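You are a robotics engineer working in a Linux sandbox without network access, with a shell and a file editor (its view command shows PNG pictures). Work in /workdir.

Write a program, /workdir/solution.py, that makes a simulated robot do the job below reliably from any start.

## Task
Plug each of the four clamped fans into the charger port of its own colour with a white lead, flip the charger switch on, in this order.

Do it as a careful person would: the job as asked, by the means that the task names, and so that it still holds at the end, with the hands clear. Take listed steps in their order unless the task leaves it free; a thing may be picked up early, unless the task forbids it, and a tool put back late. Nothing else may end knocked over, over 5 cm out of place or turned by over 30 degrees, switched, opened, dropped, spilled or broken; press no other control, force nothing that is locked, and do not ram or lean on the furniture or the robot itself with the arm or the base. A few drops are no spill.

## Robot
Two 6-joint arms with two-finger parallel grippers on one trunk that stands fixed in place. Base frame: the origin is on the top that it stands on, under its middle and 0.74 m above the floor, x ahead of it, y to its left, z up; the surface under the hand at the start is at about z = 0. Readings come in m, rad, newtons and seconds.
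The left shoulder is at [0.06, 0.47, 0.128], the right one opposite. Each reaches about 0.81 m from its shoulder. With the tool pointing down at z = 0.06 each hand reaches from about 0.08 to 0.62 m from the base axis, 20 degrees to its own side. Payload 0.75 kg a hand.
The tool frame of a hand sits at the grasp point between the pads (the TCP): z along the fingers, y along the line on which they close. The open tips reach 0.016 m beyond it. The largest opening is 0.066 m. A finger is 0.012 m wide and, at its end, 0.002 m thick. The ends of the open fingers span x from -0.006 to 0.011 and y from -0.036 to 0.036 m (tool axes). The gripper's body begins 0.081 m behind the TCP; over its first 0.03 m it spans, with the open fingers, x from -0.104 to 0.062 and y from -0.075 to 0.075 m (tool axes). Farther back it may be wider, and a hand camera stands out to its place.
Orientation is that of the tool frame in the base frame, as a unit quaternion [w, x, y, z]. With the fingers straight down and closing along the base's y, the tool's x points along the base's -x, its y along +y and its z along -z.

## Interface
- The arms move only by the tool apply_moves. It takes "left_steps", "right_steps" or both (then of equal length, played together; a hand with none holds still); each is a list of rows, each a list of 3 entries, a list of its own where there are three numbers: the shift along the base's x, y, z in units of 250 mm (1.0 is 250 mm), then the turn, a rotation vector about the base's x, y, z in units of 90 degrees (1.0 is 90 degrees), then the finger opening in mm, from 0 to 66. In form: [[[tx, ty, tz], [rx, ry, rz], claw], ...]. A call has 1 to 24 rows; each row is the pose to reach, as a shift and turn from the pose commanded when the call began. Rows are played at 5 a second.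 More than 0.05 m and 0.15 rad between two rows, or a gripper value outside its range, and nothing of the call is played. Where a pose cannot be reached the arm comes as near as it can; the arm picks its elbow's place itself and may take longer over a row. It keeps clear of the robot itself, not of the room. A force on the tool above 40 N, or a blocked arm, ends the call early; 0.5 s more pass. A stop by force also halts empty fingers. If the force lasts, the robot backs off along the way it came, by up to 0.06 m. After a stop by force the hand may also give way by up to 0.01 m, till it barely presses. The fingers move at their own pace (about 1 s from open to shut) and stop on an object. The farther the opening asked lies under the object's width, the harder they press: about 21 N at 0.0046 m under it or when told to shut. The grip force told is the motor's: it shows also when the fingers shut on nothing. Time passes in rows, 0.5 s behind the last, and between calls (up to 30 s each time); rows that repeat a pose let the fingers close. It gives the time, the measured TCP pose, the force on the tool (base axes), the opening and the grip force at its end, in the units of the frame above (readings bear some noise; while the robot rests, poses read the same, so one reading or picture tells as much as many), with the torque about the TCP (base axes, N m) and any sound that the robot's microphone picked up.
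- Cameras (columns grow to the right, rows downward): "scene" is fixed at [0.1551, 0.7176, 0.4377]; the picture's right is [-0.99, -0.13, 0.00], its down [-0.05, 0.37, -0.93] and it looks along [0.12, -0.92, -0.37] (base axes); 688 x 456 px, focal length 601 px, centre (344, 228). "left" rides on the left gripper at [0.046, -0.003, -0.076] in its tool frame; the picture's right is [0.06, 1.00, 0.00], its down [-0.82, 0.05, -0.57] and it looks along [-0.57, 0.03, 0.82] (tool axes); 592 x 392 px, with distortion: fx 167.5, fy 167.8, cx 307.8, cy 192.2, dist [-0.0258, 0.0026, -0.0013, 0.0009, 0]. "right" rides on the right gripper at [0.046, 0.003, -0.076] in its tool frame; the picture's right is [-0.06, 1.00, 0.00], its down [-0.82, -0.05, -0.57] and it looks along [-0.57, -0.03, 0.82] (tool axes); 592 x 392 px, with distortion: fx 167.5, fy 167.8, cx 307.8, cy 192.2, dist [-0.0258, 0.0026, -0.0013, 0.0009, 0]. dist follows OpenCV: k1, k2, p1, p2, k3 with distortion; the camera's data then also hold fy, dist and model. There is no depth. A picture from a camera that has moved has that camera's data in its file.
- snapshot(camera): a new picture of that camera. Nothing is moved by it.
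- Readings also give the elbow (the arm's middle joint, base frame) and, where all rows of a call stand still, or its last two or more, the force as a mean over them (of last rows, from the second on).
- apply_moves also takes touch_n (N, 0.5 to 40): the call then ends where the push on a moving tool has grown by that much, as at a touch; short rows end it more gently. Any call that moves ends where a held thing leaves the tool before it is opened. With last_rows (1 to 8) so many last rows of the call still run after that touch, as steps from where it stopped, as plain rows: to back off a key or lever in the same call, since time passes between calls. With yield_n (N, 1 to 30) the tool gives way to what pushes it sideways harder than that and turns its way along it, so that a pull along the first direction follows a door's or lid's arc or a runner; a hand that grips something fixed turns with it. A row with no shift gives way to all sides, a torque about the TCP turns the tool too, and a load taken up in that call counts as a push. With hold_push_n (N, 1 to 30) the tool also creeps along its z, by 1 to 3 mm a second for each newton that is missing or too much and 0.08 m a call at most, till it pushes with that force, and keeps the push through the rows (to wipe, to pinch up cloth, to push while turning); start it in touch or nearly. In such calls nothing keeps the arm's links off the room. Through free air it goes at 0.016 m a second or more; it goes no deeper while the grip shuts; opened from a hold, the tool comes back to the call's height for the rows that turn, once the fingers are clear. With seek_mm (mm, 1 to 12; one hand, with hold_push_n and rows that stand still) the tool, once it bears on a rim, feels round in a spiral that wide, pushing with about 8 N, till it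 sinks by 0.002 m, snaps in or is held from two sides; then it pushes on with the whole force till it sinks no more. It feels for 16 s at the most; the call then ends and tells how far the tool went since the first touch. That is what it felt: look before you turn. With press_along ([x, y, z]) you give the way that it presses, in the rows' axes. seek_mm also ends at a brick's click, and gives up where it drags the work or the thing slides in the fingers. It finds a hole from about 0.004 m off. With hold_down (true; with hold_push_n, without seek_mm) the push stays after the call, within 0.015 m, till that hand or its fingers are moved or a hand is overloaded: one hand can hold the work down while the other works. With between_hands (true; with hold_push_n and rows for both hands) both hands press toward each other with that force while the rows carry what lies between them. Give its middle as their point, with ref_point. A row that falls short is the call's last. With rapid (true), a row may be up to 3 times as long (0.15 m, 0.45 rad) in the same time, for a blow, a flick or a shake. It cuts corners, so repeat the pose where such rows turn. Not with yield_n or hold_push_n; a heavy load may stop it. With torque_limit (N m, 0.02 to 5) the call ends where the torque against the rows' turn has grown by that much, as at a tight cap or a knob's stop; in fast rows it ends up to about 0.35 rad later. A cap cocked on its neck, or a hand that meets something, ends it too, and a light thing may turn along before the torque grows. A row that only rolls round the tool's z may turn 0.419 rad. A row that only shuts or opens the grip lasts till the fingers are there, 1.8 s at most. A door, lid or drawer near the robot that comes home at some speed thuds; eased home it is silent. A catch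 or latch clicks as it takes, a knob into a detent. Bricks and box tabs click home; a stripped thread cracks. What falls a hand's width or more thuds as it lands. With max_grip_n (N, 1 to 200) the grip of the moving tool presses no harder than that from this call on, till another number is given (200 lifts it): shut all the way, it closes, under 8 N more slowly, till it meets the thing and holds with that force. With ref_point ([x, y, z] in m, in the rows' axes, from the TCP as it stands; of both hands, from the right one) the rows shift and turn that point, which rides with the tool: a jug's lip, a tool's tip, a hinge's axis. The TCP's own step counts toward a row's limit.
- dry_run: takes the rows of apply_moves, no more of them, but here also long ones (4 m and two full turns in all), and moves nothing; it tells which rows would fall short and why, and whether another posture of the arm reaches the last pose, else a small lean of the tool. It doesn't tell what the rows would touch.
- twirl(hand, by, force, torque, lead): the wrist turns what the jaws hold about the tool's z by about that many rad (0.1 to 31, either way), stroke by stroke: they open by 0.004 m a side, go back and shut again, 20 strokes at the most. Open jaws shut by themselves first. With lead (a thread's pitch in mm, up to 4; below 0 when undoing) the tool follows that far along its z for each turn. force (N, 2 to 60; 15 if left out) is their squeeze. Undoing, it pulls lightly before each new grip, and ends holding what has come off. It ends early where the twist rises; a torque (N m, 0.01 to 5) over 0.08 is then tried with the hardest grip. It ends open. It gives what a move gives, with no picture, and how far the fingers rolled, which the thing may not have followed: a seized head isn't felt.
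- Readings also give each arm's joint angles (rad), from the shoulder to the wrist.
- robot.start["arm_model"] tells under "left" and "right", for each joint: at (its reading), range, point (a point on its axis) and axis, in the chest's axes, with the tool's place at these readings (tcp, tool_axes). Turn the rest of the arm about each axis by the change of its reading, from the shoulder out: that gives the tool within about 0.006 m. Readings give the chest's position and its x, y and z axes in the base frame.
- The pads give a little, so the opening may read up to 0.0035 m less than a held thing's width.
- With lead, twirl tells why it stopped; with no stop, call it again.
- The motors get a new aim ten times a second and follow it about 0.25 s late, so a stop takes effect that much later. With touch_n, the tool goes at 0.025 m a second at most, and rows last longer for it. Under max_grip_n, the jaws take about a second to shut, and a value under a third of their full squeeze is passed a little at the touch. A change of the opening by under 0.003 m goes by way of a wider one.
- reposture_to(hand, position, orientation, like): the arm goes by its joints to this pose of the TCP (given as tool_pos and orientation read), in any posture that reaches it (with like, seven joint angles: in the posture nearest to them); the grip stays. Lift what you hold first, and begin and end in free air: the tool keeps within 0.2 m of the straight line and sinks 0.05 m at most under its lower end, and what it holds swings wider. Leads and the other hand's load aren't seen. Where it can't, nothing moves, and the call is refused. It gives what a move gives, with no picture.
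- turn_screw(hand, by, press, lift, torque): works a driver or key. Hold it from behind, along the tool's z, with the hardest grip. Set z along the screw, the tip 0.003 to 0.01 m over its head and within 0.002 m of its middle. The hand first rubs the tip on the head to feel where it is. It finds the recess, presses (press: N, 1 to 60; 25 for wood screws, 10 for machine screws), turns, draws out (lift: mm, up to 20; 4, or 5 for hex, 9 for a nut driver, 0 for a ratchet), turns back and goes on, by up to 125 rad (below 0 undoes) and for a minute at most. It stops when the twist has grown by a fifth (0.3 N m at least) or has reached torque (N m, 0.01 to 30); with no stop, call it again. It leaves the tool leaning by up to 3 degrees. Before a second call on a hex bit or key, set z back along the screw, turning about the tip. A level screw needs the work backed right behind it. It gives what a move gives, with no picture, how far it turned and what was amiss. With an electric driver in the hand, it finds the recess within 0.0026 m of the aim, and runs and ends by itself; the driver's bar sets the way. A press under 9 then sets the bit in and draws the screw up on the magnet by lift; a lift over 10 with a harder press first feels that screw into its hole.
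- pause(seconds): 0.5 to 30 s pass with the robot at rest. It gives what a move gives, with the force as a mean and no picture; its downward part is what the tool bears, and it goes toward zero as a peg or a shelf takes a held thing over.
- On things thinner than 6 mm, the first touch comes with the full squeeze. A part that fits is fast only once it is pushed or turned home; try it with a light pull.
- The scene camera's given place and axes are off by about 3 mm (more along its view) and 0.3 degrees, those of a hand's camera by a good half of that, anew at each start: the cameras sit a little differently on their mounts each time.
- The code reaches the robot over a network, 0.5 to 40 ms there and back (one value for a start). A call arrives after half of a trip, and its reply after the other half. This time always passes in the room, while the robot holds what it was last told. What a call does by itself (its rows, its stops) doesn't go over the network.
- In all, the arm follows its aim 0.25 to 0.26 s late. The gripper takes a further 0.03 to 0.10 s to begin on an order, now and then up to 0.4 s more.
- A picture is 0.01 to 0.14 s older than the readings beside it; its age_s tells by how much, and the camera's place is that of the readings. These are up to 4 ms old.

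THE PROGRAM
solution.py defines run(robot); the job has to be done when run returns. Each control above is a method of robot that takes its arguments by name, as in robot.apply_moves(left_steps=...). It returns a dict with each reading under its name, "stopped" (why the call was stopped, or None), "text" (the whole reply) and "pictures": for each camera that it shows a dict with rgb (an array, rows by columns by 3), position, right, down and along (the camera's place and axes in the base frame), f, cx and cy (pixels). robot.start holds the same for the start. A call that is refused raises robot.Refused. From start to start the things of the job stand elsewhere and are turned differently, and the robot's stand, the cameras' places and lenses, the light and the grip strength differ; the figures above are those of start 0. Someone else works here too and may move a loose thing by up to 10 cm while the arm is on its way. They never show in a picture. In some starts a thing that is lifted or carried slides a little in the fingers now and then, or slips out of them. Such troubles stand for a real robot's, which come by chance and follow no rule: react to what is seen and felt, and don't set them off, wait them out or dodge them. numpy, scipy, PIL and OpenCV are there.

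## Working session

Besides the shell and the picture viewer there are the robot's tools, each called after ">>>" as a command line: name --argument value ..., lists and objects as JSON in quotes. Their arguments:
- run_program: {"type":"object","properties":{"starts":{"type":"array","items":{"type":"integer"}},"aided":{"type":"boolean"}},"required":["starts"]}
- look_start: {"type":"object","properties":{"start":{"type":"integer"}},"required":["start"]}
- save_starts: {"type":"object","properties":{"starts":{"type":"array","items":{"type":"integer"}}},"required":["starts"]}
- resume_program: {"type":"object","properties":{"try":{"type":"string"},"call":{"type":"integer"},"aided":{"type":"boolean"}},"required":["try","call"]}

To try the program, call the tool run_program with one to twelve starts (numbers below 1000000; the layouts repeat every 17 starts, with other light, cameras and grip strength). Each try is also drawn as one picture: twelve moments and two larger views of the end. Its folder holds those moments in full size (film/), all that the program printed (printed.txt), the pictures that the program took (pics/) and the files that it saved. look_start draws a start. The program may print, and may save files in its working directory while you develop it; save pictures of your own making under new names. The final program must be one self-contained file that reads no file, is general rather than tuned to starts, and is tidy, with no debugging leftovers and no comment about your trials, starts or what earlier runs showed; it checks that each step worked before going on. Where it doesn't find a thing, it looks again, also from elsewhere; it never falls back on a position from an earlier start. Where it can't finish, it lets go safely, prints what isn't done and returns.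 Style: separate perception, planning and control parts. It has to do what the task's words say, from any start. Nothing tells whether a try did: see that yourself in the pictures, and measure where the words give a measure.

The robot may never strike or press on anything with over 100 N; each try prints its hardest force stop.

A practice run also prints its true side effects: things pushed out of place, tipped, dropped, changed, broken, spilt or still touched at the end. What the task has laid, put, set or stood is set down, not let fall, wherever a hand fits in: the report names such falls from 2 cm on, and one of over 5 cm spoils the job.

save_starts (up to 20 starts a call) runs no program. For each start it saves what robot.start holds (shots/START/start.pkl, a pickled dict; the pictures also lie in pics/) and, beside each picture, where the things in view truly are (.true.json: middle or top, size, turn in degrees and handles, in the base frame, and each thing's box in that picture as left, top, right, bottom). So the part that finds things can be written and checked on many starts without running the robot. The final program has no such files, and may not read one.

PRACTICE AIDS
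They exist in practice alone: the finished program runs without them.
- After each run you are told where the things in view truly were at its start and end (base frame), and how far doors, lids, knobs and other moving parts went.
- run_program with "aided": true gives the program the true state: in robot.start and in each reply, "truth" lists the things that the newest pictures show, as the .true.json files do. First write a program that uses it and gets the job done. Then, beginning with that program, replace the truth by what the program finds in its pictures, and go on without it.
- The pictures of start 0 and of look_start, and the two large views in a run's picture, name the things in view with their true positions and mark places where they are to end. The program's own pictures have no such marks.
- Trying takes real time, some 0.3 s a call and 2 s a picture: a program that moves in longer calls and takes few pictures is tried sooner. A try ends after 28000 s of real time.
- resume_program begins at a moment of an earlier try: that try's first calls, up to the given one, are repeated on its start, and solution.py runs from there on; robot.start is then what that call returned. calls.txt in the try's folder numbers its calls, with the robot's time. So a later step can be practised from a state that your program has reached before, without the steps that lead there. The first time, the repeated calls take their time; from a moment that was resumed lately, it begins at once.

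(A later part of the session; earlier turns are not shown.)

```bash
cd /workdir; cat src/40_table.py src/60_eyes.py
```

```text
# ======================================================================================
# Perception: the leads on the table
# ======================================================================================

def unhidden(picture, points):
    """Whether points show in a hand camera's picture, behind the fingers or between them."""
    eye = carry(inverse(picture.hand), picture.pose[:3, 3])
    rays = carry(inverse(picture.hand), points) - eye
    at_tips = eye + rays * (FINGER_TIP_REAR[2] * MM - eye[2]) / np.maximum(rays[..., 2:], 1e-6)
    between = (np.abs(at_tips[..., 1]) < picture.opening / 2 - 2 * MM) & (at_tips[..., 0] > -0.12)
    return picture.inside(points, 2) & (between | (at_tips[..., 0] > 9 * MM))


class TableMap:
    """The table seen from above, each cell taken from the picture that shows it best."""

    CELL, HEIGHT, UNSEEN = 1.25 * MM, 4 * MM, 0.4

    def __init__(self, pictures, low, high):
        self.pictures, self.low = pictures, np.array(low)
        xs, ys = (np.arange(a, b, self.CELL) for a, b in zip(low, high))
        self.points = np.stack(np.meshgrid(xs, ys, [self.HEIGHT], indexing="ij"), -1)[:, :, 0]
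        coarseness = np.array([self.coarseness(picture, self.points) for picture in pictures])
        self.source, self.seen = coarseness.argmin(0), coarseness.min(0) < 1.0
        self.pale, self.foreign = np.zeros(self.seen.shape, np.float32), np.zeros(self.seen.shape, bool)
        for k, picture in enumerate(pictures):
            mine = self.seen & (self.source == k)
            self.pale[mine] = picture.sample(picture.pale, self.points, cv2.INTER_LINEAR)[mine]
            self.foreign[mine] = picture.sample(picture.colours, self.points)[mine] & (GREEN | WHITE) == 0
        self.foreign = ndimage.binary_opening(self.foreign, np.ones((7, 7)))
        self.likely_pale = np.where(self.seen, self.pale, self.UNSEEN)

    @staticmethod
    def coarseness(picture, points):
        rays = picture.pose[:3, 3] - points
        distance = np.linalg.norm(rays, axis=-1)
        return np.where(unhidden(picture, points), picture.depth(points) * (distance / rays[..., 2]) ** 1.5, 9.0)

    def cells(self, points):
        return (points[..., :2] - self.low) / self.CELL

    def at(self, points, layer=None):
        """The paleness, or another layer's values, at points given by x and y."""
        layer = self.likely_pale if layer is None else layer
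        return ndimage.map_coordinates(layer, np.moveaxis(self.cells(points), -1, 0), order=1, cval=self.UNSEEN)

    def crowding(self, cable):
        """A layer that tells, from 0 to 1, how near each cell is to anything but the lead with this cable."""
        own = np.zeros(self.seen.shape, np.uint8)
        tips = [np.array([end, end + 25 * MM * unit(end - inner)]) for end, inner in (cable[:2], cable[:-3:-1])]
        for points, width in ((cable, 11 * MM), *((tip, 24 * MM) for tip in tips)):
            cv2.polylines(own, [self.cells(points)[:, ::-1].round().astype(np.int32)], False, 1, int(width / self.CELL))
        taken = ndimage.binary_opening(self.pale > 0.5, np.ones((2, 2))) & (own == 0) | self.foreign
        nearness = np.clip(1 - ndimage.distance_transform_edt(~taken) * self.CELL / 0.03, 0, 1) ** 2
        return np.maximum(nearness, 0.2 * self.UNSEEN * ~self.seen)

    def in_the_air(self, points):
        """The paleness at points in space, over all of the pictures that show them."""
        shown = np.array([unhidden(picture, points) for picture in self.pictures])
        pale = np.array([picture.sample(picture.pale, points[None], cv2.INTER_LINEAR)[0] for picture in self.pictures])
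        return 1 - np.sqrt(((shown * (1 - pale) ** 2).sum(0) + 0.15) / (shown.sum(0) + 0.5))

    def best_pictures(self, point, count):
        ranked = sorted(self.pictures, key=lambda picture: self.coarseness(picture, point))
        return [picture for picture in ranked[:count] if self.coarseness(picture, point) < 1.0]

    def lumps(self):
        """Places of white things that are too thick to be cable."""
        disc = cv2.getStructuringElement(cv2.MORPH_ELLIPSE, (7, 7))
        thick = cv2.GaussianBlur(cv2.morphologyEx(self.pale, cv2.MORPH_OPEN, disc), (0, 0), 4.0)
        peaks = (thick == cv2.dilate(thick, np.ones((9, 9)))) & (thick > 0.42)
        return [self.points[i, j] for i, j in np.argwhere(peaks)]


def plug_stencil():
    """Points (plug's frame) and weights: white on the body and the cable, dark round them."""
    points, weights = [], []
    for xs, ys, weight in ((np.arange(-11, 12, 2), (-5, -2, 2, 5), 2.0), (np.arange(-33, -14, 2), (0,), 0.7),
                           (np.arange(-12, 13, 3), (-13, 13), -0.8), (np.arange(-26, -17, 2), (-7, 7), -0.6),
                           ((15, 17), (-3, 0, 3), 0.3), ((26, 29, 32), (-3, 0, 3), -0.5)):
        cells = [(x * MM, y * MM, 0) for x in xs for y in ys]
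        points += cells
        weights += [weight / len(cells)] * len(cells)
    return np.array(points), np.array(weights) / 3.0


LYING = np.array([4 * MM, 4 * MM, 0.7 * MM, 0.05, 0.03, 0.15])


def level(placed, kind):
    """The pose of a plug that lies flat on the table at this place."""
    return on_table(placed[0, 3], placed[1, 3], heading_of(placed), kind.half_height * MM)


def fit_lying_plug(picture, kind, placed, slack):
    """Fit a plug that lies on the table, within about `slack` of where it is expected."""
    flat = level(placed, kind)
    reach = np.clip(slack / picture.pixel_size(flat[:3, 3]), 2.5, 9.0)
    fits = [fit_pose([picture], lying_shape(kind), flat, LYING, reach, flat @ shift(x=along * slack))
            for along in (0.0, -0.8, 0.8)]
    return best_fit(fits)


def shows_lying(picture, plug):
    """Whether a plug shows at its place, be it on glare or with its tail up on another cable."""
    spread = (1.5 * MM, 1 * MM, 2 * MM, 0.08, 0.15, 0.05)
    return fit_pose([picture], lying_shape(plug.kind, GREEN | WHITE), plug.pose, spread, 3.0).share > 0.42


def find_plugs(table, keep):
    """The loose plugs on a table map; `keep` says at which places one can lie."""
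    stencil, weights = plug_stencil()
    headings = np.radians(np.arange(0, 360, 7.5))
    turned = np.array([carry(on_table(0, 0, heading), stencil) for heading in headings])
    nearby = np.array([(x * MM, y * MM, 0) for x in range(-8, 9, 2) for y in range(-8, 9, 2)])
    plugs = []
    for lump in filter(keep, table.lumps()):
        scores = table.at(lump + nearby[:, None, None] + turned[None]) @ weights
        first = scores.max(0).argmax()
        if scores.max() < 0.55:
            continue
        pictures, options = table.best_pictures(lump, 2), []
        for way, kind in product((first, (first + len(headings) // 2) % len(headings)), (WIDE, NARROW)):
            place = lump + nearby[scores[:, way].argmax()]
            fits = [fit_lying_plug(pictures[0], kind, on_table(*place[:2], headings[way]), 3.5 * MM)]
            fits += [fit_pose([other], lying_shape(kind), fits[0].pose, LYING / 3, 3.0) for other in pictures[1:]]
            share = np.average([fit.share for fit in fits], weights=(2, 1)[:len(fits)])
            options.append(Plug(kind, fits[0].pose, 0.6 * share + 0.4 * scores[:, way].max()))
        plugs.append(max(options, key=lambda plug: plug.quality))
    kept = []
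    for plug in sorted(plugs, key=lambda plug: -plug.quality):
        if plug.quality > 0.6 and all(np.linalg.norm(plug.at - other.at) > 12 * MM for other in kept):
            kept.append(plug)
    return kept


# The likeliest ways of a cable: how long they are so far, their costs, last headings and points.
Trails = namedtuple("Trails", "length costs headings points")


def follow_cable(table, plug, length):
    """Follow the cable from a plug by a beam search; give the trails after each step.

    From a plug on the table the cable is taken to lie, from one in a socket to hang.
    """
    hanging = plug.at[2] > 0.02
    step, width = (5 * MM, 600) if hanging else (4 * MM, 900)
    turns, climbs = (-21, -14, -8, -3, 0, 3, 8, 14, 21), (-8, -3, 0, 3, 8) if hanging else (0,)
    bends = np.radians(list(product(turns, climbs)))
    places, angles = plug.tail[None], np.array([[heading_of(plug.pose) + np.pi, 0.0]])
    costs, last_bends, points = np.zeros(1), np.zeros((1, 2)), places[:, None]
    for count in range(1, int(length / step)):
        parents = np.repeat(np.arange(len(costs)), len(bends))
        bend = np.tile(bends, (len(costs), 1))
        angles = angles[parents] + bend
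        heading, climb = angles.T
        way = np.c_[np.cos(heading) * np.cos(climb), np.sin(heading) * np.cos(climb), np.sin(climb)]
        places = places[parents] + step * way
        if hanging:
            highest = plug.at[2] + 0.01 - 0.1 * count * step
            astray = (places[:, 2] - np.clip(places[:, 2], 1 * MM, highest)) / (5 * MM)
            misfit = (1 - table.in_the_air(places)) ** 2 + astray ** 2
        else:
            misfit = (1 - (table.at(places) + table.at(places - step / 2 * way)) / 2) ** 2
        costs = costs[parents] + misfit + 1.5 * (bend ** 2 + (bend - last_bends[parents]) ** 2).sum(1)
        cells = np.c_[places / (2 * MM), wrap(angles) / 0.12].round().astype(int) @ 1000 ** np.arange(5)
        order = np.argsort(costs)
        chosen = order[np.sort(np.unique(cells[order], return_index=True)[1])][:width]
        places, angles, costs, last_bends = places[chosen], angles[chosen], costs[chosen], bend[chosen]
        points = np.concatenate([points[parents[chosen]], places[:, None]], axis=1)
        yield Trails(count * step, costs, angles[:, 0], points)


# A cable between two plugs: how badly it fits the pictures, and its points from the narrow plug on.
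Join = namedtuple("Join", "cost points")
NO_JOIN = Join(np.inf, None)


def from_narrow(points, start):
    return points if start.kind is NARROW else points[::-1]


def find_joins(table, start, ends):
    """For each of some plugs, the best way to it that is about as long as a cable."""
    best = [NO_JOIN] * len(ends)
    for trails in follow_cable(table, start, 1.15 * CABLE_LENGTH * MM) if ends else ():
        for k, end in enumerate(ends):
            total = (trails.costs + (np.linalg.norm((trails.points[:, -1] - end.tail)[:, :2], axis=1) / (3 * MM)) ** 2
                     + (wrap(trails.headings - heading_of(end.pose)) / 0.4) ** 2
                     + ((trails.length / MM - CABLE_LENGTH) / 8) ** 2)
            if total.min() < best[k].cost:
                best[k] = Join(total.min(), from_narrow(trails.points[total.argmin()], start))
    return best


def cable_of(table, lead, kind):
    """Points along a lead's cable from its narrow plug on; unless known, as traced from this end or the other."""
    if lead.cable is not None:
        return lead.cable
    start = lead.plugs.get(kind) or {**lead.plugs, **lead.seated}[other_end(kind)]
    *_, trails = follow_cable(table, start, CABLE_LENGTH * MM)
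    return from_narrow(trails.points[0], start)


def cable_pieces(table, points):
    """(distance along a cable, piece) for its pieces that lie on the table and show well."""
    step = np.linalg.norm(points[1] - points[0])
    for k in range(3, len(points) - 3, 3):
        way = points[k - 2] - points[k + 2]
        placed = on_table(*points[k, :2], np.arctan2(way[1], way[0]))
        for picture in table.best_pictures(placed[:3, 3], 1) if points[k, 2] < 9 * MM else ():
            fit = fit_lying_plug(picture, CABLE, placed, 2.5 * MM)
            if fit.share > 0.6:
                yield k * step, Plug(CABLE, level(fit.pose, CABLE), fit.share)


def occupancy(pictures, points, plug=None):
    """From 0 to 1: whether points are white in all of the pictures that show them clear of this plug."""
    flat, least = points.reshape(-1, 3), np.inf
    for picture in pictures:
        shown = unhidden(picture, flat)
        if plug:
            local, blur = inverse(plug.pose), 1.7 * picture.pixel_size(plug.at)
            for block in own_blocks(plug.kind):
                shown &= ~block.covers(carry(local, picture.pose[:3, 3]), carry(local, flat), blur)
        least = np.minimum(least, np.where(shown, picture.sample(picture.pale, flat[None], cv2.INTER_LINEAR)[0], np.inf))
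    return np.where(np.isfinite(least), least, 0.0).reshape(points.shape[:-1])


@dataclass(eq=False)
class Lead:
    """What is known of a lead, by the kind of each end: where it was last seen, the loose plugs
    as the newest look showed them, and the plugs that are in the sockets of its colour."""

    places: dict
    plugs: dict
    seated: dict
    cable: np.ndarray = None
    colour: str = None
    failures: int = 0
    shifts: int = 0

    def loose(self):
        return [kind for kind in KINDS if kind not in self.seated]


def share_out(leads, plugs, table):
    """Tell which plug belongs to which lead, by the cables and by where the plugs were before."""
    found = {kind: [plug for plug in plugs if plug.kind is kind][:len(leads) + 1] for kind in KINDS}
    starts = [plug for lead in leads if lead.loose() for plug in lead.seated.values()]
    starts += found[NARROW] if any(not lead.seated for lead in leads) else []
    joined = {}
    for start in starts:
        ends = found[other_end(start.kind)]
        joined.update({frozenset((start, end)): join for end, join in zip(ends, find_joins(table, start, ends))})
    note(" joins", [[round(min(joined[frozenset((start, end))].cost, 9999)) for end in found[other_end(start.kind)]] for start in starts])

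    @cache
    def doubt(lead, *given):
        ends = {**dict(zip(KINDS, given)), **lead.seated}
        cost = min(joined.get(frozenset(ends.values()), NO_JOIN).cost, 25.0 if lead.seated else 40.0)
        for kind in lead.loose():
            if ends[kind] is None:
                cost += 12.0
            elif kind in lead.places:
                moved = np.linalg.norm(ends[kind].at - lead.places[kind])
                cost += 6.0 * min(moved / 0.02, 1.0) + 20.0 * moved
                cost += 100.0 * any(np.linalg.norm(ends[kind].at - other.at) > (CABLE_LENGTH + 35) * MM
                                    for other in lead.seated.values())
        return cost

    def ways(kind):
        takers = [lead for lead in leads if kind in lead.loose()]
        padded = found[kind] + [None] * max(len(takers) - len(found[kind]), 1)
        return [dict(zip(takers, chosen)) for chosen in dict.fromkeys(permutations(padded, len(takers)))]

    best = min(product(*map(ways, KINDS)),
               key=lambda choice: sum(doubt(lead, choice[0].get(lead), choice[1].get(lead)) for lead in leads))
    for lead in leads:
        lead.plugs = {kind: given[lead] for kind, given in zip(KINDS, best) if given.get(lead)}
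        lead.places.update({kind: plug.at for kind, plug in lead.plugs.items()})
        join = joined.get(frozenset({**lead.plugs, **lead.seated}.values()), NO_JOIN)
        lead.cable = join.points if join.cost < 25.0 else None


# ======================================================================================
# Perception: the hand cameras
# ======================================================================================

class Eyes:
    """Takes the hand cameras' pictures and keeps the calibration up to date with them."""

    def __init__(self, robot, calibration):
        self.robot, self.calibration = robot, calibration
        self.gains, self.nominal = {}, {}
        for side in SIDES:
            data = robot.start["pictures"][side]
            self.gains[side] = white_balance(data["rgb"])
            tool = calibration.kinematics[side].forward(read_joints(robot.start, side, calibration.kinematics[side]))
            self.nominal[side] = inverse(tool) @ Picture(data, self.gains[side]).read_pose
            calibration.mounts[side] = self.nominal[side]

    def take(self, arm):
        picture = Picture(self.robot.snapshot(camera=arm.side)["pictures"][arm.side], self.gains[arm.side])
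        picture.side, picture.opening = arm.side, arm.width
        picture.joints = arm.kinematics.solve(picture.read_pose @ inverse(self.nominal[arm.side]), arm.joints)[0]
        arm.joints = picture.joints
        self.calibration.place(picture)
        return picture

    def look(self, arm, reach=4.0):
        picture = self.take(arm)
        picture.agreed = self.calibration.learn(picture, reach)
        return picture

    def search(self, arm):
        """A picture in which the charger and the fans are first sought by their colours."""
        picture = self.take(arm)
        picture.sightings = spot_rig(picture, self.calibration)
        picture.agreed = self.calibration.learn(picture, 9.0, picture.sightings) if picture.sightings else 0
        return picture

    def measure_mount(self, side, pictures):
        self.calibration.remount(side, camera_mount(pictures, self.nominal[side]))

    def read_table(self, pictures, leads):
        """Make a map of the table and find the leads' loose plugs on it."""
        charger = self.calibration.thing("charger")
        table = TableMap(pictures, charger[:2, 3] - (0.38, 0.52), charger[:2, 3] + (0.12, 0.48))
        seated = [plug for lead in leads for plug in lead.seated.values()]

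        def loose_at(place):
            """Whether what shows at a place is neither the charger, nor a fan, nor a plug in them."""
            for picture in table.best_pictures(place, 1):
                sights = ((carry(inverse(placed), [picture.pose[:3, 3], place]), solid)
                          for placed, solid in self.calibration.solids())
                lifted = ((picture.on_plane(picture.project(place), plug.at[2])[0], plug) for plug in seated)
                return not (any(solid.covers(sight[0], sight[1:])[0] for sight, solid in sights)
                            or any(np.linalg.norm(point - plug.at) < 9 * MM for point, plug in lifted))
            return False

        share_out(leads, find_plugs(table, loose_at), table)
        return table

    def held_plug(self, arm, kind, held):
        """The held plug's pose in the hand, from a new picture and from how it sat before."""
        picture = self.look(arm)
        shape, expected = bladeless_shape(kind), picture.hand @ held
        fit = fit_pose([picture], shape, expected, (2 * MM, 0.3 * MM, 0.4 * MM, 0.01, 0.08, 0.012), 3.0)
        note(" held", round(fit.share, 2), (untwist(inverse(expected) @ fit.pose) * 1000)[[0, 2, 4]].round(1), picture.good)
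        if fit.share < 0.7:
            spread = (5 * MM, 0.5 * MM, 1.5 * MM, 0.02, 0.25, 0.03)
            starts = (twist((along * MM, 0, 0, 0, pitch, 0)) for along, pitch in product((-8, -4, 0, 4, 8), (-0.25, 0, 0.25)))
            slid = [fit_pose([picture], shape, expected, spread, 4.0, expected @ start) for start in starts]
            fit = max([fit, *slid], key=lambda option: option.share - 0.05 * (option is not fit)
                      - np.abs(untwist(inverse(expected) @ option.pose)) @ (20, 0, 20, 0, 0.5, 0))
            note(" slid", round(fit.share, 2), (untwist(inverse(expected) @ fit.pose) * 1000).round(1))
        if fit.share < 0.45:
            raise Trouble(f"the {kind.name} doesn't show between the fingers as it should")
        return inverse(picture.hand) @ fit.pose

    @staticmethod
    def seated_plug(pictures, plug, slack):
        """A plug as the nearest picture shows it; None unless it stands out of its socket by less than `slack`."""
        pictures = [picture for picture in pictures if unhidden(picture, plug.at)]
        if not pictures:
            return None
        picture = min(pictures, key=lambda picture: np.linalg.norm(picture.pose[:3, 3] - plug.at))
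        spread = (4 * MM, 1 * MM, 0.5 * MM, 0.03, 0.04, 0.08)
        fit = fit_pose([picture], bladeless_shape(plug.kind), plug.pose, spread, 3.5)
        out = max(-(inverse(plug.pose) @ fit.pose)[0, 3], 0.0)
        note(" seat", plug.at.round(3), plug.kind.name, round(fit.share, 2), (untwist(inverse(plug.pose) @ fit.pose) * 1000).round(1))
        return Plug(plug.kind, plug.pose @ shift(x=-out)) if fit.share > 0.5 and out < slack else None
```

```bash
cd /workdir; cat src/65_plan.py
```

```text
# ======================================================================================
# Planning
# ======================================================================================

OUTWARD = {"left": 1, "right": -1}
FINGER_END = np.array([2.9, 0.0, 16.85]) * MM
HOVER = 58 * MM
CARRY_HEIGHT = 53 * MM

# How a plug is taken: by which hand, its lean, where along the body the fingers close (mm),
# how far their tips stay over the table (mm), and how far each stands off before closing (mm).
Grip = namedtuple("Grip", "side lean along clear room")

# The next thing to do for one end of a lead: take its plug to its socket, or else take the plug
# or a piece of its cable to a place on the table; `ends` tells where plugs will lie after that.
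Step = namedtuple("Step", "lead kind colour taken grip place ends")


def cost_of(option):
    return option[0]


def hold_of(kind, grip):
    """The hand's pose in the frame of the plug that it holds."""
    leaned = hand_pose((0, 0, 0), 0.0, grip.lean)
    lowest = min(carry(leaned, np.array([FINGER_TIP_REAR, FINGER_TIP_FRONT]) * MM)[:, 2])
    return shift(grip.along * MM - carry(leaned, FINGER_END)[0], 0, (grip.clear - kind.half_height) * MM - lowest) @ leaned


def hand_points(opening):
    """Points on the outline of the fingers and of the gripper's body, in the tool frame."""
    half = opening / 2
    levels = [(17, -2, 8, half + 2), (-25, -17, 17, half + 20), (-81, -40, 30, half + 45), (-82, -104, 62, 75),
              (-111, -104, 62, 75)]
    corners = np.array([[(x, side * y, z) for x in np.linspace(front, rear, 3) for side in (-1, -0.4, 0.4, 1)]
                        for z, front, rear, y in levels])
    return np.linspace(corners[:-1], corners[1:], 8).reshape(-1, 3) * MM


def dragged(tail, path, reach, kind):
    """The pose in which a plug lands when a piece of its cable, `reach` away at most, is drawn along a path."""
    for point in path:
        away = (tail - point)[:2]
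        tail = point + np.r_[away, 0.0] * min(1.0, reach / np.linalg.norm(away))
    heading = np.arctan2(away[1], away[0])
    return on_table(*tail[:2], heading, kind.half_height * MM) @ shift(x=(PLUG_HALF_LENGTH + SLEEVE_LENGTH) * MM)


class Planner:
    """Chooses views, grips and the order of the work."""

    LEANS = np.radians([12, 20, 4, 28, 35])

    def __init__(self, calibration, leads):
        self.calibration, self.leads = calibration, leads
        self.rest = {side: hand_pose((0.2, 0.36 * sign, 0.28)) for side, sign in OUTWARD.items()}
        self.rest_joints = {side: calibration.kinematics[side].solve(self.rest[side], calibration.kinematics[side].zero)[0]
                            for side in SIDES}

    def strain(self, side, *hands, least_bend=0.75):
        """How awkward these hand poses are for an arm: 0 if easy, infinite if out of reach."""
        joints, worst = self.rest_joints[side], 0.0
        limits = self.calibration.kinematics[side].limits
        for hand in hands:
            joints, reached = self.calibration.joints(side, hand, joints)
            margin = np.minimum(joints - limits[:, 0], limits[:, 1] - joints).min()
            if not reached or margin < 0.1 or joints[2] < least_bend or joints[4] < 0.2:
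                return np.inf
            worst = max(worst, 3 * (0.9 - joints[2]), 4 * (0.45 - joints[4]))
        return worst

    def view(self, hands, sides=SIDES):
        """The first of these hand poses that an arm reaches well, and that arm."""
        for hand in hands:
            strains = {side: self.strain(side, hand, least_bend=0.5) for side in sides}
            side = min(sides, key=lambda side: (strains[side], np.linalg.norm(hand[:3, 3] - self.rest[side][:3, 3])))
            if np.isfinite(strains[side]):
                return side, hand
        return None

    @staticmethod
    def first_views(side):
        """Views of the far part of the table, for a hand that has not seen the charger yet."""
        return [hand_pose((x, OUTWARD[side] * y, z), 0.0, np.radians(35))
                for x, y, z in ((0.32, 0.15, 0.22), (0.27, 0.05, 0.26), (0.3, 0.3, 0.25), (0.38, 0.2, 0.25))]

    def rig_views(self, offsets, sides):
        """Views of the sockets, each hand's so far to its own side of the charger's middle."""
        charger = self.calibration.thing("charger")
        views = (self.view((charger @ hand_pose((-0.09, OUTWARD[side] * (y + aside), 0.15), 0.0, np.radians(35))
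                            for aside in (0.0, 0.04, 0.08, 0.12)), (side,)) for y, side in product(offsets, sides))
        return [view for view in views if view]

    def close_views(self, place):
        """Views of a place on the charger or a fan from close by, first from straight behind it."""
        views = (self.view(place @ on_table(0, 0, heading) @ hand_pose((-0.02, 0, 0.06), 0.0, lean)
                           for lean in (0.45, 0.6, 0.75)) for heading in (0.0, 0.5, -0.5))
        return [view for view in views if view]

    def pressing(self, place, corner):
        """An arm and the pose in which a corner of its fingertips touches a place from above."""
        hands = (hand_pose((0, 0, 0), heading, lean) for lean, heading in product((0.45, 0.6), (0.0, 0.5, -0.5)))
        found = self.view(place @ shift(*-carry(hand, corner)) @ hand for hand in hands)
        if found is None:
            raise Trouble("neither arm reaches the switch")
        return found

    def table_views(self, around, aside, wider):
        """Views from above of the table before the charger; only near some places, unless these are None."""
        charger, views = self.calibration.thing("charger"), []
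        postures = ((0.2, 0.0, 0.0), (0.19, 0.0, 0.1), (0.17, 0.01, 0.15), (0.15, 0.03, 0.25))
        for column, y in enumerate(np.array([-0.26, 0.0, 0.26]) + aside):
            if around is None or any(abs(carry(inverse(charger), place)[1] - y) < 0.2 for place in around):
                for xs in ((-0.065,), (-0.225 - wider, -0.225))[::1 if column % 2 else -1]:
                    hands = (charger @ hand_pose((x - back, y, z), 0.0, lean) for x in xs for z, back, lean in postures)
                    views.append(self.view(hand for hand in hands if not self.collides(hand, 66.0, 0.03)))
        return [view for view in views if view]

    def collides(self, hand, opening, margin=2 * MM):
        """Whether a hand would touch the charger, a fan or a plug in them."""
        points = carry(hand, hand_points(opening))
        seated = [(plug.pose, Block((-22, -kind.half_width, -60), (13, kind.half_width, 5)))
                  for lead in self.leads for kind, plug in lead.seated.items()]
        return any(solid.holds(carry(inverse(placed), points), margin).any()
                   for placed, solid in self.calibration.solids() + seated)

    def clear_above(self, hand, opening):
        """This hand pose, raised till the hand is well clear of the charger and the fans."""
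        raised = (shift(z=height) @ hand for height in np.arange(0.0, 0.1, 0.008))
        return next((hand for hand in raised if not self.collides(hand, opening, 9 * MM)), shift(z=0.1) @ hand)

    def free_way(self, start, goal):
        """Poses through which an empty hand goes to a goal without touching the charger or a fan."""
        high = [shift(z=max(0.12 - end[2, 3], 0.0)) @ end for end in (start, goal)]
        for stops in ([goal], [high[1], goal]):
            passed = (part_way(start, stops[0], part) for part in np.linspace(0.05, 0.95, 19))
            if not any(self.collides(hand, 66.0, 7 * MM) for hand in passed):
                return stops
        return [*high, goal]

    def is_overhung(self, place):
        """Whether the cable of a plug in a socket may hang over a place."""
        for lead in self.leads:
            if not lead.loose():
                if np.linalg.norm(self.calibration.loop(lead.colour) - place[:2], axis=1).min() < 0.04:
                    return True
            elif lead.seated:
                x, y, _ = carry(inverse(*(plug.pose for plug in lead.seated.values())), place)
                if np.hypot(x, y) < 0.18 and abs(y) < 0.035 + 1.2 * max(-x - 0.035, 0.0):
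                    return True
        return False

    def clutter(self, plug, grip, pictures):
        """From 0 to 1: how surely the fingers would come down on, or round, another cable or plug."""
        ys = plug.kind.half_width + np.arange(2.2, grip.room + 3.1, 1.3)
        tips, shanks = grip.along + np.arange(-6, 6.1, 3), np.arange(-15, 12.1, 3)
        spaces = [(tips, np.r_[-ys, ys], (2.0, 6.0) if grip.clear < 4 else (7.0,))]
        if self.is_overhung(plug.at):
            spaces += [(tips, np.r_[-ys, ys], np.arange(10, 25, 3)),
                       (shanks, np.linspace(-ys[-1], ys[-1], 13), np.arange(22, 52, 3))]
        lying = on_table(*plug.at[:2], heading_of(plug.pose))
        taken = (occupancy(pictures, carry(lying, lattice(*space)), plug).max(2) for space in spaces)
        return max(float(np.sort(space.ravel())[-3:].mean()) for space in taken)

    def grips(self, plug, pictures, goals=(), sides=SIDES):
        """(cost, grip) for the ways of taking a plug on to these plug poses, best first."""
        lying, found = level(plug.pose, plug.kind), []
        places = {}
        alongs, clears = ((-3,), (0.4,)) if plug.kind is CABLE else ((-3, -7, 1), (1.3, 4.4))
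        for along, clear, room in product(alongs, clears, (4.5, 3.0)):
            clutter = self.clutter(plug, Grip(None, 0, along, clear, room), pictures)
            places[along, clear, room] = (np.interp(clutter, (0.25, 0.55, 0.8), (0.0, 2.5, 12.0))
                                          + 0.1 * abs(along + 3) + 0.8 * (clear > 4) + 0.3 * (room < 4))
        for side, lean in product(sides, self.LEANS):
            hold = hold_of(plug.kind, Grip(side, lean, -3, 1.3, 4.5))
            strain = self.strain(side, shift(z=HOVER) @ lying @ hold, lying @ hold, *(goal @ hold for goal in goals))
            for place in sorted(places, key=places.get) if np.isfinite(strain) else ():
                grip = Grip(side, lean, *place)
                if not self.collides(lying @ hold_of(plug.kind, grip), 2 * (plug.kind.half_width + grip.room)):
                    found.append((places[place] + strain + 1.5 * abs(lean - self.LEANS[0]), grip))
                    break
        return sorted(found, key=cost_of)

    def way(self, start, goal, kind):
        """Poses through which a held plug goes to a goal, clear of the sockets and their cables."""
        if kind is CABLE:
            return [shift(z=0.012) @ start, goal]
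        charger = self.calibration.thing("charger")
        start, goal = inverse(charger) @ start, inverse(charger) @ goal
        back = min(-0.03 - carry(start, plug_tip(kind))[0], 0.0)
        stops = [shift(z=0.004) @ start, shift(back, 0, 0.008) @ start, shift(back, 0, CARRY_HEIGHT - start[2, 3]) @ start]
        over = shift(z=CARRY_HEIGHT - goal[2, 3]) @ goal
        if abs(goal[1, 3] - start[1, 3]) > 0.04:
            stops += [shift(x=min(-0.085 - end[0, 3], 0.0)) @ end for end in (stops[-1], over)]
        return [charger @ stop for stop in (*stops, over, goal)]

    def way_in(self, colour, kind):
        seat = self.calibration.seat(colour, kind)
        return shift(z=CARRY_HEIGHT - seat[2, 3]) @ seat @ shift(x=-0.04), seat @ shift(x=0.008)

    @staticmethod
    def way_down(place):
        return shift(z=HOVER) @ place, place

    @staticmethod
    def litter(placed, pictures):
        """From 0 to 1: how much lies or hangs beside a place where a plug is to lie."""
        ys = np.arange(6, 21, 2)
        grid = lattice(np.arange(-20, 21, 4), np.r_[-ys, ys], np.arange(3, 45, 4))
        taken = occupancy(pictures, carry(on_table(*placed[:2, 3], heading_of(placed)), grid))
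        return float(np.sort(taken.max(2).ravel())[-10:].mean())

    def cover(self, colour, placed):
        """From 0 to 1: how surely a plug that lies here would be under or inside the loop of a colour."""
        loop = self.calibration.loop(colour)
        ahead = 0.1 * self.calibration.thing(colour)[:2, 0]
        outline = np.vstack([loop[0] + ahead, loop, loop[-1] + ahead]).astype(np.float32)
        depth = max(cv2.pointPolygonTest(outline, carry(placed, (x, 0, 0))[:2].tolist(), True) + margin
                    for x, margin in ((0.0, 0.024), (0.02, 0.01)))
        return float(np.clip(0.5 + depth / 0.016, 0, 1))

    def exposure(self, placed, loops):
        """The cost of leaving a plug here while the loops of these colours are still to be made."""
        ahead = placed @ shift(x=0.012)
        return (8.0 * max((self.cover(colour, ahead) for colour in loops), default=0.0)
                + 1.0 * self.is_overhung(placed[:3, 3]))

    def free_places(self, lead, kind, table, loops=()):
        """(cost, pose) for places on the table where this end of a lead could be laid, best first."""
        charger, found = self.calibration.thing("charger"), []
        patch = np.array([(x, y, 0) for x in range(-24, 25, 3) for y in range(-20, 21, 3)]) * MM
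        other = lead.places.get(other_end(kind), lead.places[kind])
        for x, y, heading in product(np.arange(-0.24, -0.06, 0.02), np.arange(-0.34, 0.31, 0.02), np.radians([-30, 0, 30])):
            placed = charger @ on_table(x, y, heading, kind.half_height * MM)
            if 0.05 < np.linalg.norm(carry(placed, (-0.06, 0, 0)) - other) < (CABLE_LENGTH - 90) * MM:
                found.append((30 * table.at(carry(placed, patch)).mean() + self.exposure(placed, loops)
                              + 6 * np.linalg.norm(placed[:3, 3] - lead.places[kind]) + 0.3 * abs(heading), placed))
        return sorted(found, key=cost_of)

    def socket_holds(self, colour, kind):
        """(side, hold) for the ways of holding a plug with which an arm can put it into its socket."""
        holds = ((side, hold_of(kind, Grip(side, lean, -3, 1.3, 4.5))) for side, lean in product(SIDES, self.LEANS[:4]))
        return [(side, hold) for side, hold in holds
                if np.isfinite(self.strain(side, *(goal @ hold for goal in self.way_in(colour, kind))))]

    def remoteness(self, placed, holds):
        """From 0 to 1: how hard it is to reach a plug that lies here with any of these holds."""
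        return min([1.0] + [self.strain(side, shift(0.01, -0.015 * OUTWARD[side], HOVER) @ placed @ hold)
                            for side, hold in holds])

    def hand_over(self, lead, kind, colour, table, loops, least):
        """(cost, step) for laying a plug out of the loops, where the arm that serves its socket can take it.

        Only steps that cost less than `least` are sought.
        """
        step, grips = None, self.grips(lead.plugs[kind], table.pictures) if kind in lead.plugs else []
        if not grips:
            return least, step
        holds = self.socket_holds(colour, kind)
        for cost, place in self.free_places(lead, kind, table, loops):
            cost += grips[0][0]
            if cost > least:
                break
            cost += 4 * self.litter(place, table.pictures)
            if cost < least:
                cost += 6 * self.remoteness(place, holds)
            for more, grip in grips:
                more -= grips[0][0]
                if cost + more < least:
                    more += self.strain(grip.side, *(goal @ hold_of(kind, grip) for goal in self.way_down(place)))
                if cost + more < least:
                    least, step = cost + more, Step(lead, kind, colour, lead.plugs[kind], grip, place, {kind: place})
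        return least, step

    def put_back(self, lead, kind, table, side, held):
        """A free place on which a hand can lay the plug that it holds, or None."""
        return next((place for _, place in self.free_places(lead, kind, table)[:200]
                     if np.isfinite(self.strain(side, *(goal @ inverse(held) for goal in self.way_down(place))))), None)

    def pulls(self, lead, kinds, cable, table):
        """(piece of cable, place, where loose plugs land) for the drags that move these ends of a lead."""
        tails = {NARROW: cable[0], WIDE: cable[-1]}
        for distance, piece in cable_pieces(table, cable):
            reaches = {kind: max(np.linalg.norm((tails[kind] - piece.at)[:2]), 0.85 * length)
                       for kind, length in ((NARROW, distance), (WIDE, CABLE_LENGTH * MM - distance))}
            for heading, far in product(np.radians(np.arange(0, 360, 15)), np.arange(0.04, 0.17, 0.02)):
                way = np.array([np.cos(heading), np.sin(heading), 0.0])
                place = shift(*far * way) @ piece.pose
                drawn = {kind: np.linalg.norm((tails[kind] - place[:3, 3])[:2]) - reaches[kind] for kind in KINDS}
                if (all(drawn[kind] > 0.025 and way @ unit(piece.at - tails[kind]) > 0.6 for kind in kinds)
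                        and all(drawn[kind] < 0 for kind in lead.seated)):
                    path = np.linspace(piece.at, place[:3, 3], 6)
                    yield piece, place, {kind: dragged(tails[kind], path, reaches[kind], kind)
                                         for kind in KINDS if drawn[kind] > 0.005}

    def pull_cost(self, piece, place, ends, lead, colour, crowding, loops):
        """What speaks against a drag: pushed cable, things in the way and bad places for the plugs."""
        def crossings(start, end):
            return crowding(np.linspace(start, end, 24)).mean() * np.linalg.norm(end - start) / 0.02

        way, middle = place[:3, 3] - piece.at, self.calibration.loop(colour).mean(0)
        cost = 5 * np.linalg.norm(way) + 30 * abs(way @ piece.pose[:3, 0]) + crossings(piece.at, place[:3, 3])
        cost += sum(self.exposure(plug.pose, loops) for kind, plug in lead.plugs.items() if kind not in ends and loops)
        for landed in ends.values():
            local = inverse(self.calibration.thing("charger")) @ landed
            if not -0.25 < local[0, 3] < -0.04:
                return np.inf
            cost += (5 * crowding(carry(landed, np.array([(-12, 0, 0), (0, 0, 0), (12, 0, 0)]) * MM)).max()
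                     + 0.5 * crossings(place[:3, 3], landed[:3, 3]) + self.exposure(landed, loops)
                     + 0.4 * heading_of(local) ** 2 + 20 * (landed[1, 3] - middle[1]) ** 2)
        return cost

    def drag(self, lead, kinds, colour, table, loops, least):
        """(cost, step) for dragging these plugs by their cable from where they can't be taken or can't stay.

        Only steps that cost less than `least` are sought.
        """
        step, cable = None, cable_of(table, lead, kinds[0])
        crowding = partial(table.at, layer=table.crowding(cable))
        holds = {kind: self.socket_holds(colour, kind) for kind in lead.loose()}
        pulls = ((self.pull_cost(*pull, lead, colour, crowding, loops), *pull) for pull in self.pulls(lead, kinds, cable, table))
        for cost, piece, place, ends in sorted(pulls, key=cost_of)[:150]:
            if cost > least:
                break
            passed = [part_way(place, piece.pose, part) for part in (0.0, 0.3, 0.6)]
            cost += sum(3 * self.litter(placed, table.pictures) for placed in (*passed, *ends.values())
                        if self.is_overhung(placed[:3, 3]))
            for kind, landed in ends.items():
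                cost += 4 * self.remoteness(landed, holds[kind]) if cost < least else 0.0
            for turn in (np.eye(4), on_table(0, 0, np.pi)) if cost < least else ():
                taken = Plug(CABLE, piece.pose @ turn, piece.quality)
                for more, grip in self.grips(taken, table.pictures, self.way_down(place @ turn))[:1]:
                    if cost + more < least and not self.collides(place @ turn @ hold_of(CABLE, grip), 22.0):
                        least, step = cost + more, Step(lead, kinds[0], colour, taken, grip, place @ turn, ends)
        return least, step

    def colours(self):
        """A colour for each lead: the loose leads, from right to left, get the free fans in that order."""
        across = inverse(self.calibration.thing("charger"))
        loose = [lead for lead in self.leads if not lead.seated and lead.places]
        loose.sort(key=lambda lead: carry(across, list(lead.places.values()))[:, 1].mean())
        given = {lead: lead.colour for lead in self.leads if lead.seated}
        free = sorted(set(COLOURS) - set(given.values()), key=lambda colour: (across @ self.calibration.thing(colour))[1, 3])
        return {**given, **dict(zip(loose, free))}

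    def orders(self, colours):
        """(cost, order) for the best order of the open leads that begins with each of them.

        A loop that is made over a loose plug fences it in, so that plug has to be moved first.
        """
        leads = [lead for lead in colours if lead.loose()]
        covers = {(first, lead): max((self.cover(colours[first], plug.pose) for plug in lead.plugs.values()), default=0.0)
                  for first, lead in permutations(leads, 2)}
        best = {}
        for order in permutations(leads):
            first = order[0]
            cost = 1.5 * first.failures - 8.0 * len(first.seated) + 3.0 * (len(first.plugs) < len(first.loose()))
            cost += sum(3.0 * max(covers[earlier, lead] for earlier in order[:k]) for k, lead in enumerate(order[1:], 1))
            best[first] = min(best.get(first, (np.inf,)), (cost, order), key=cost_of)
        return sorted(best.values(), key=cost_of)

    def clearing_step(self, order, colours, table):
        """A step that moves another lead out of the way of the first one's loop, or None.

        Dragging is preferred: a plug that is carried back pushes its cable over its neighbours.
        """
        for k, lead in enumerate(order[1:], 1):
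            kinds = [kind for kind, plug in lead.plugs.items() if self.cover(colours[order[0]], plug.pose) > 0.5]
            if kinds and lead.shifts < 4:
                loops = [colours[earlier] for earlier in order[:k]]
                least, step = self.drag(lead, kinds, colours[lead], table, loops, 12.0)
                step = self.hand_over(lead, kinds[0], colours[lead], table, loops, least - 9.0)[1] or step
                note(" clear", colours[lead], [kind.name for kind in kinds], round(least, 1), step and step.taken.kind.name)
                if step:
                    return step
        return None

    def plug_step(self, lead, kind, colour, table):
        """(cost, step) for taking a plug straight to its socket."""
        grips = self.grips(lead.plugs[kind], table.pictures, self.way_in(colour, kind)) if kind in lead.plugs else []
        return (grips[0][0], Step(lead, kind, colour, lead.plugs[kind], grips[0][1], None, {})) if grips else (np.inf, None)

    def best_step(self, lead, kind, colour, table):
        """(cost, step) for the best way of getting on with a loose plug."""
        least, best = self.plug_step(lead, kind, colour, table)
        for plan, detour in ((partial(self.hand_over, lead, kind), 1.5), (partial(self.drag, lead, [kind]), 1.5)):
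            detour += 1.5 * lead.shifts + 2.0 * (best is not None and best.place is not None)
            if least > detour + 1.0:
                cost, step = plan(colour, table, (), min(least - detour, 25.0))
                least, best = (cost + detour, step) if step else (least, best)
        note(" option", colour, kind.name, round(least, 1), best and (best.taken.kind.name, best.place is not None))
        return least, best

    def drawback(self, lead, kind, colour):
        """The cost of doing this end of a lead before its other one."""
        other = other_end(kind)
        if other in lead.seated:
            return 0.0
        if other not in lead.plugs:
            return 12.0
        x, y, _ = carry(inverse(self.calibration.socket(colour, kind)), lead.plugs[other].at)
        shaded = np.clip((0.04 - abs(y)) / 0.015, 0, 1) * np.interp(x, (-0.16, -0.06, -0.045), (0, 1.5, 4))
        remote = self.remoteness(level(lead.plugs[other].pose, other), self.socket_holds(colour, other))
        return shaded + 6.0 * remote ** 2 + 0.7 * (kind is WIDE)

    def next_step(self, table):
        """The best step of all, or None."""
        colours, least, best = self.colours(), np.inf, None
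        for cost, order in self.orders(colours):
            lead, colour = order[0], colours[order[0]]
            kinds = [kind for kind in lead.loose() if lead.plugs or lead.seated]
            for drawback, kind in sorted(((self.drawback(lead, kind, colour), kind) for kind in kinds), key=cost_of):
                if cost + 0.4 * drawback < least:
                    more, step = self.best_step(lead, kind, colour, table)
                    if cost + 0.4 * (drawback + more) < least:
                        least, best = cost + 0.4 * (drawback + more), (step, order)
        if best is None:
            return None
        note(" order", [colours[lead] for lead in best[1]], round(least, 1))
        return self.clearing_step(best[1], colours, table) or best[0]

    def is_easy(self, step, table):
        return step.taken.kind is not CABLE and self.clutter(step.taken, step.grip, table.pictures) < 0.45
```

```bash
cd /workdir; cat src/70_arm.py
```

```text
# ======================================================================================
# Control: one arm
# ======================================================================================

def heard(reply, sound):
    return any(line.startswith("heard") and sound in line for line in reply["text"].splitlines())


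class Play:
    """Each joint rests off its command by a sag, less half its play in the way it last moved."""

    HALF = np.array([2.2, 17.0, 9.0, 3.5, 4.5, 3.0]) * 1e-3

    def __init__(self):
        self.values = np.c_[[0, 0, 0.02, 0, -0.01, 0], self.HALF]
        self.covariance = np.array([np.diag([0.01, 0.2 * half]) ** 2 for half in self.HALF])

    def offsets(self, ways):
        return self.values[:, 0] - ways * self.values[:, 1]

    def learn(self, ways, offsets, travel):
        for joint, way in enumerate(ways):
            drift = np.array([0.1 * travel + 0.001, 0.12 * self.HALF[joint] * min(travel / 0.2, 1.0)])
            covariance = self.covariance[joint] + np.diag(drift ** 2)
            if way:
                row = np.array([1.0, -way])
                gain = covariance @ row / (row @ covariance @ row + 6e-4 ** 2)
                self.values[joint] += gain * (offsets[joint] - row @ self.values[joint])
                covariance -= np.outer(gain, row @ covariance)
            self.covariance[joint] = covariance
        self.values[:, 1] = np.clip(self.values[:, 1], 0.6 * self.HALF, 1.5 * self.HALF)


class Arm:
    """Moves one hand to true poses, making up for the arm's errors and the play in its joints."""

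    STEP, TURN, ROWS = 0.045, 0.14, 24

    def __init__(self, robot, side, calibration):
        self.robot, self.side, self.calibration = robot, side, calibration
        self.kinematics = calibration.kinematics[side]
        self.play = Play()
        self.opening = 66.0
        self.heard_pop = False
        self.read(robot.start)
        self.aim = self.joints.copy()

    def read(self, reply):
        self.joints = read_joints(reply, self.side, self.kinematics)
        self.force = np.array(reply[f"{self.side}_contact_force"])
        self.width = reply[f"{self.side}_width"]
        self.heard_pop |= heard(reply, "pop")

    @property
    def hand(self):
        return self.calibration.hand(self.side, self.joints)

    def path(self, targets, step):
        """Joint angles along straight lines through the targets."""
        here, path = self.hand, [self.joints]
        for target in targets:
            way = gap(target, here)
            count = int(max(np.linalg.norm(way[:3]) / step, np.linalg.norm(way[3:]) / (0.9 * self.TURN))) + 1
            for part in np.arange(1, count + 1) / count:
                between = part_way(here, target, part)
                joints, reached = self.calibration.joints(self.side, between, path[-1])
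                if not reached:
                    raise Trouble(f"the {self.side} arm can't reach {between[:3, 3].round(2)}")
                path.append(joints)
            here = target
        return path[1:]

    def move(self, *targets, step=0.035, **options):
        return self.follow(self.path(targets, step), **options)

    def travel(self, target, **options):
        """A move through free air; by the joints where the straight line is out of reach."""
        try:
            path = self.path([target], 0.04)
        except Trouble:
            joints, reached = self.calibration.joints(self.side, target, self.joints)
            if not reached:
                raise
            path = np.linspace(self.joints, joints, 12)[1:]
        reply = self.follow(path, **options)
        if reply["stopped"]:
            raise Trouble(f"the {self.side} arm was stopped: {reply['stopped']}")

    def lift(self, height, back=0.0, step=0.015):
        """Lift the hand; by the shoulder alone where the straight way is out of reach."""
        try:
            path = self.path([shift(-back, 0, height) @ self.hand], step)
        except Trouble:
            turn = np.eye(6)[1] * height / self.kinematics.jacobian(self.joints)[0][2, 1]
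            path = np.linspace(self.joints, self.joints + turn, 5)[1:]
        self.follow(path)

    def rise(self):
        """Lift the fingertips over the plugs, the cables and the charger."""
        low = carry(self.hand, FINGER_END)[2]
        if low < HOVER - 0.01:
            self.lift(HOVER + 0.005 - low)
        elif low < 0.09:
            self.lift(0.02, back=0.015)

    def follow(self, path, opening=None, learn=True, **options):
        """Go through these joint angles. Give the reply of the last call."""
        self.opening = self.opening if opening is None else opening
        start, here, aim, ways, aims = self.joints, self.joints, self.aim, np.zeros(6), []
        for joints in path:
            moving = np.abs(joints - here) > 3e-4
            ways = np.where(moving, np.sign(joints - here), ways)
            if not aims:
                aims.append(np.where(moving, here - self.play.offsets(ways), aim))
            here = np.where(moving, joints, here)
            aim = np.where(moving, joints - self.play.offsets(ways), aim)
            aims.append(aim)
        reply = self.command(aims + [aim], **options)
        if learn and not reply["stopped"]:
            self.play.learn(ways, self.joints - self.aim, np.abs(self.joints - start).max())
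        return reply

    def command(self, aims, **options):
        """Send these joint aims as they are, in as many calls as that takes."""
        rows = [self.aim]
        for aim in aims:
            way = gap(self.kinematics.forward(aim), self.kinematics.forward(rows[-1]))
            count = int(max(np.linalg.norm(way[:3]) / self.STEP, np.linalg.norm(way[3:]) / self.TURN)) + 1
            rows += list(np.linspace(rows[-1], aim, count + 1)[1:])
        for first in range(1, len(rows), self.ROWS):
            begin, batch = self.kinematics.forward(self.aim), rows[first:first + self.ROWS]
            ways = [gap(self.kinematics.forward(aim), begin) for aim in batch]
            steps = [[(way[:3] / 0.25).tolist(), (way[3:] / (np.pi / 2)).tolist(), float(self.opening)]
                     for way in ways]
            try:
                reply = self.robot.apply_moves(**{f"{self.side}_steps": steps}, **options)
            except self.robot.Refused as refusal:
                raise Trouble(f"a move of the {self.side} arm was refused: {refusal}") from refusal
            self.read(reply)
            self.aim = batch[-1]
            if reply["stopped"] or np.abs(self.joints - self.aim).max() > 0.12:
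                self.aim, self.play = self.joints.copy(), Play()
                break
        return reply

    def nudge(self, target, point=(0.0, 0.0, 0.0)):
        """A short move that puts a point of the hand right; the wrist stays if it is nearly so."""
        joints, reached = self.calibration.joints(self.side, target, self.joints)
        if not reached:
            raise Trouble(f"the {self.side} arm can't reach {target[:3, 3].round(2)}")
        wanted = carry(self.kinematics.forward(joints), point)
        joints[3:] = np.where(np.abs(joints - self.joints)[3:] < 0.008, self.joints[3:], joints[3:])
        jacobian, tool = self.kinematics.jacobian(joints)
        slopes = jacobian[:3, :3] + np.cross(jacobian[3:, :3].T, tool[:3, :3] @ point).T
        joints[:3] += np.linalg.solve(slopes.T @ slopes + 1e-5 * np.eye(3), slopes.T @ (wanted - carry(tool, point)))
        count = int(np.linalg.norm(wanted - carry(self.kinematics.forward(self.joints), point)) / 0.008) + 1
        return self.follow(np.linspace(self.joints, joints, count + 1)[1:])

    def miss(self, target, point=(0.0, 0.0, 0.0)):
        return carry(target, point) - carry(self.hand, point)

    def settle(self, target, point, sideways, upward):
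        """Nudge till a point of the hand is within so many mm of its place. Give whether it is."""
        for _ in range(4):
            self.nudge(target, point)
            miss = self.miss(target, point) / MM
            if abs(miss @ target[:3, 1]) < sideways and abs(miss[2]) < upward and np.linalg.norm(miss) < upward + 2:
                return True
        return False

    def set_fingers(self, opening, **options):
        self.opening = opening
        return self.command([self.aim], **options)

    def let_go(self, height=0.03):
        """Stop pushing, open the fingers a little and lift them off."""
        if self.opening == 0:
            self.command([self.joints - self.play.offsets(np.zeros(6))] * 2)
            self.set_fingers(max(self.width / MM, 12.0) + 9.0)
        self.lift(height, step=0.008)


@dataclass
class Hold:
    """A plug in a hand: its pose there now and when it was taken, and where it was taken from."""

    arm: Arm
    kind: PlugKind
    pose: np.ndarray
    first_pose: np.ndarray
    origin: np.ndarray

    @property
    def plug(self):
        return self.arm.hand @ self.pose

    @property
    def tip(self):
        """The plug's tip in the tool frame."""
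        return carry(self.pose, plug_tip(self.kind))

    def hand_for(self, plug):
        return plug @ inverse(self.pose)

    def firm(self):
        """Whether the fingers stand as far apart as the plug, less their give, is wide."""
        give = 2 * self.kind.half_width - self.arm.width / MM
        return self.arm.opening == 0 and (-0.5 < give < 3.3 if self.kind is CABLE else 0.3 < give < 2.3)


def between_fingers(held):
    """A plug's pose in the hand once the shutting fingers have centred and squared it."""
    along, across = unit(held[:3, 0] * (1, 0, 1)), np.array([0.0, np.sign(held[1, 1]), 0.0])
    return pose(np.c_[along, across, np.cross(along, across)], held[:3, 3] * (1, 0, 1))
```

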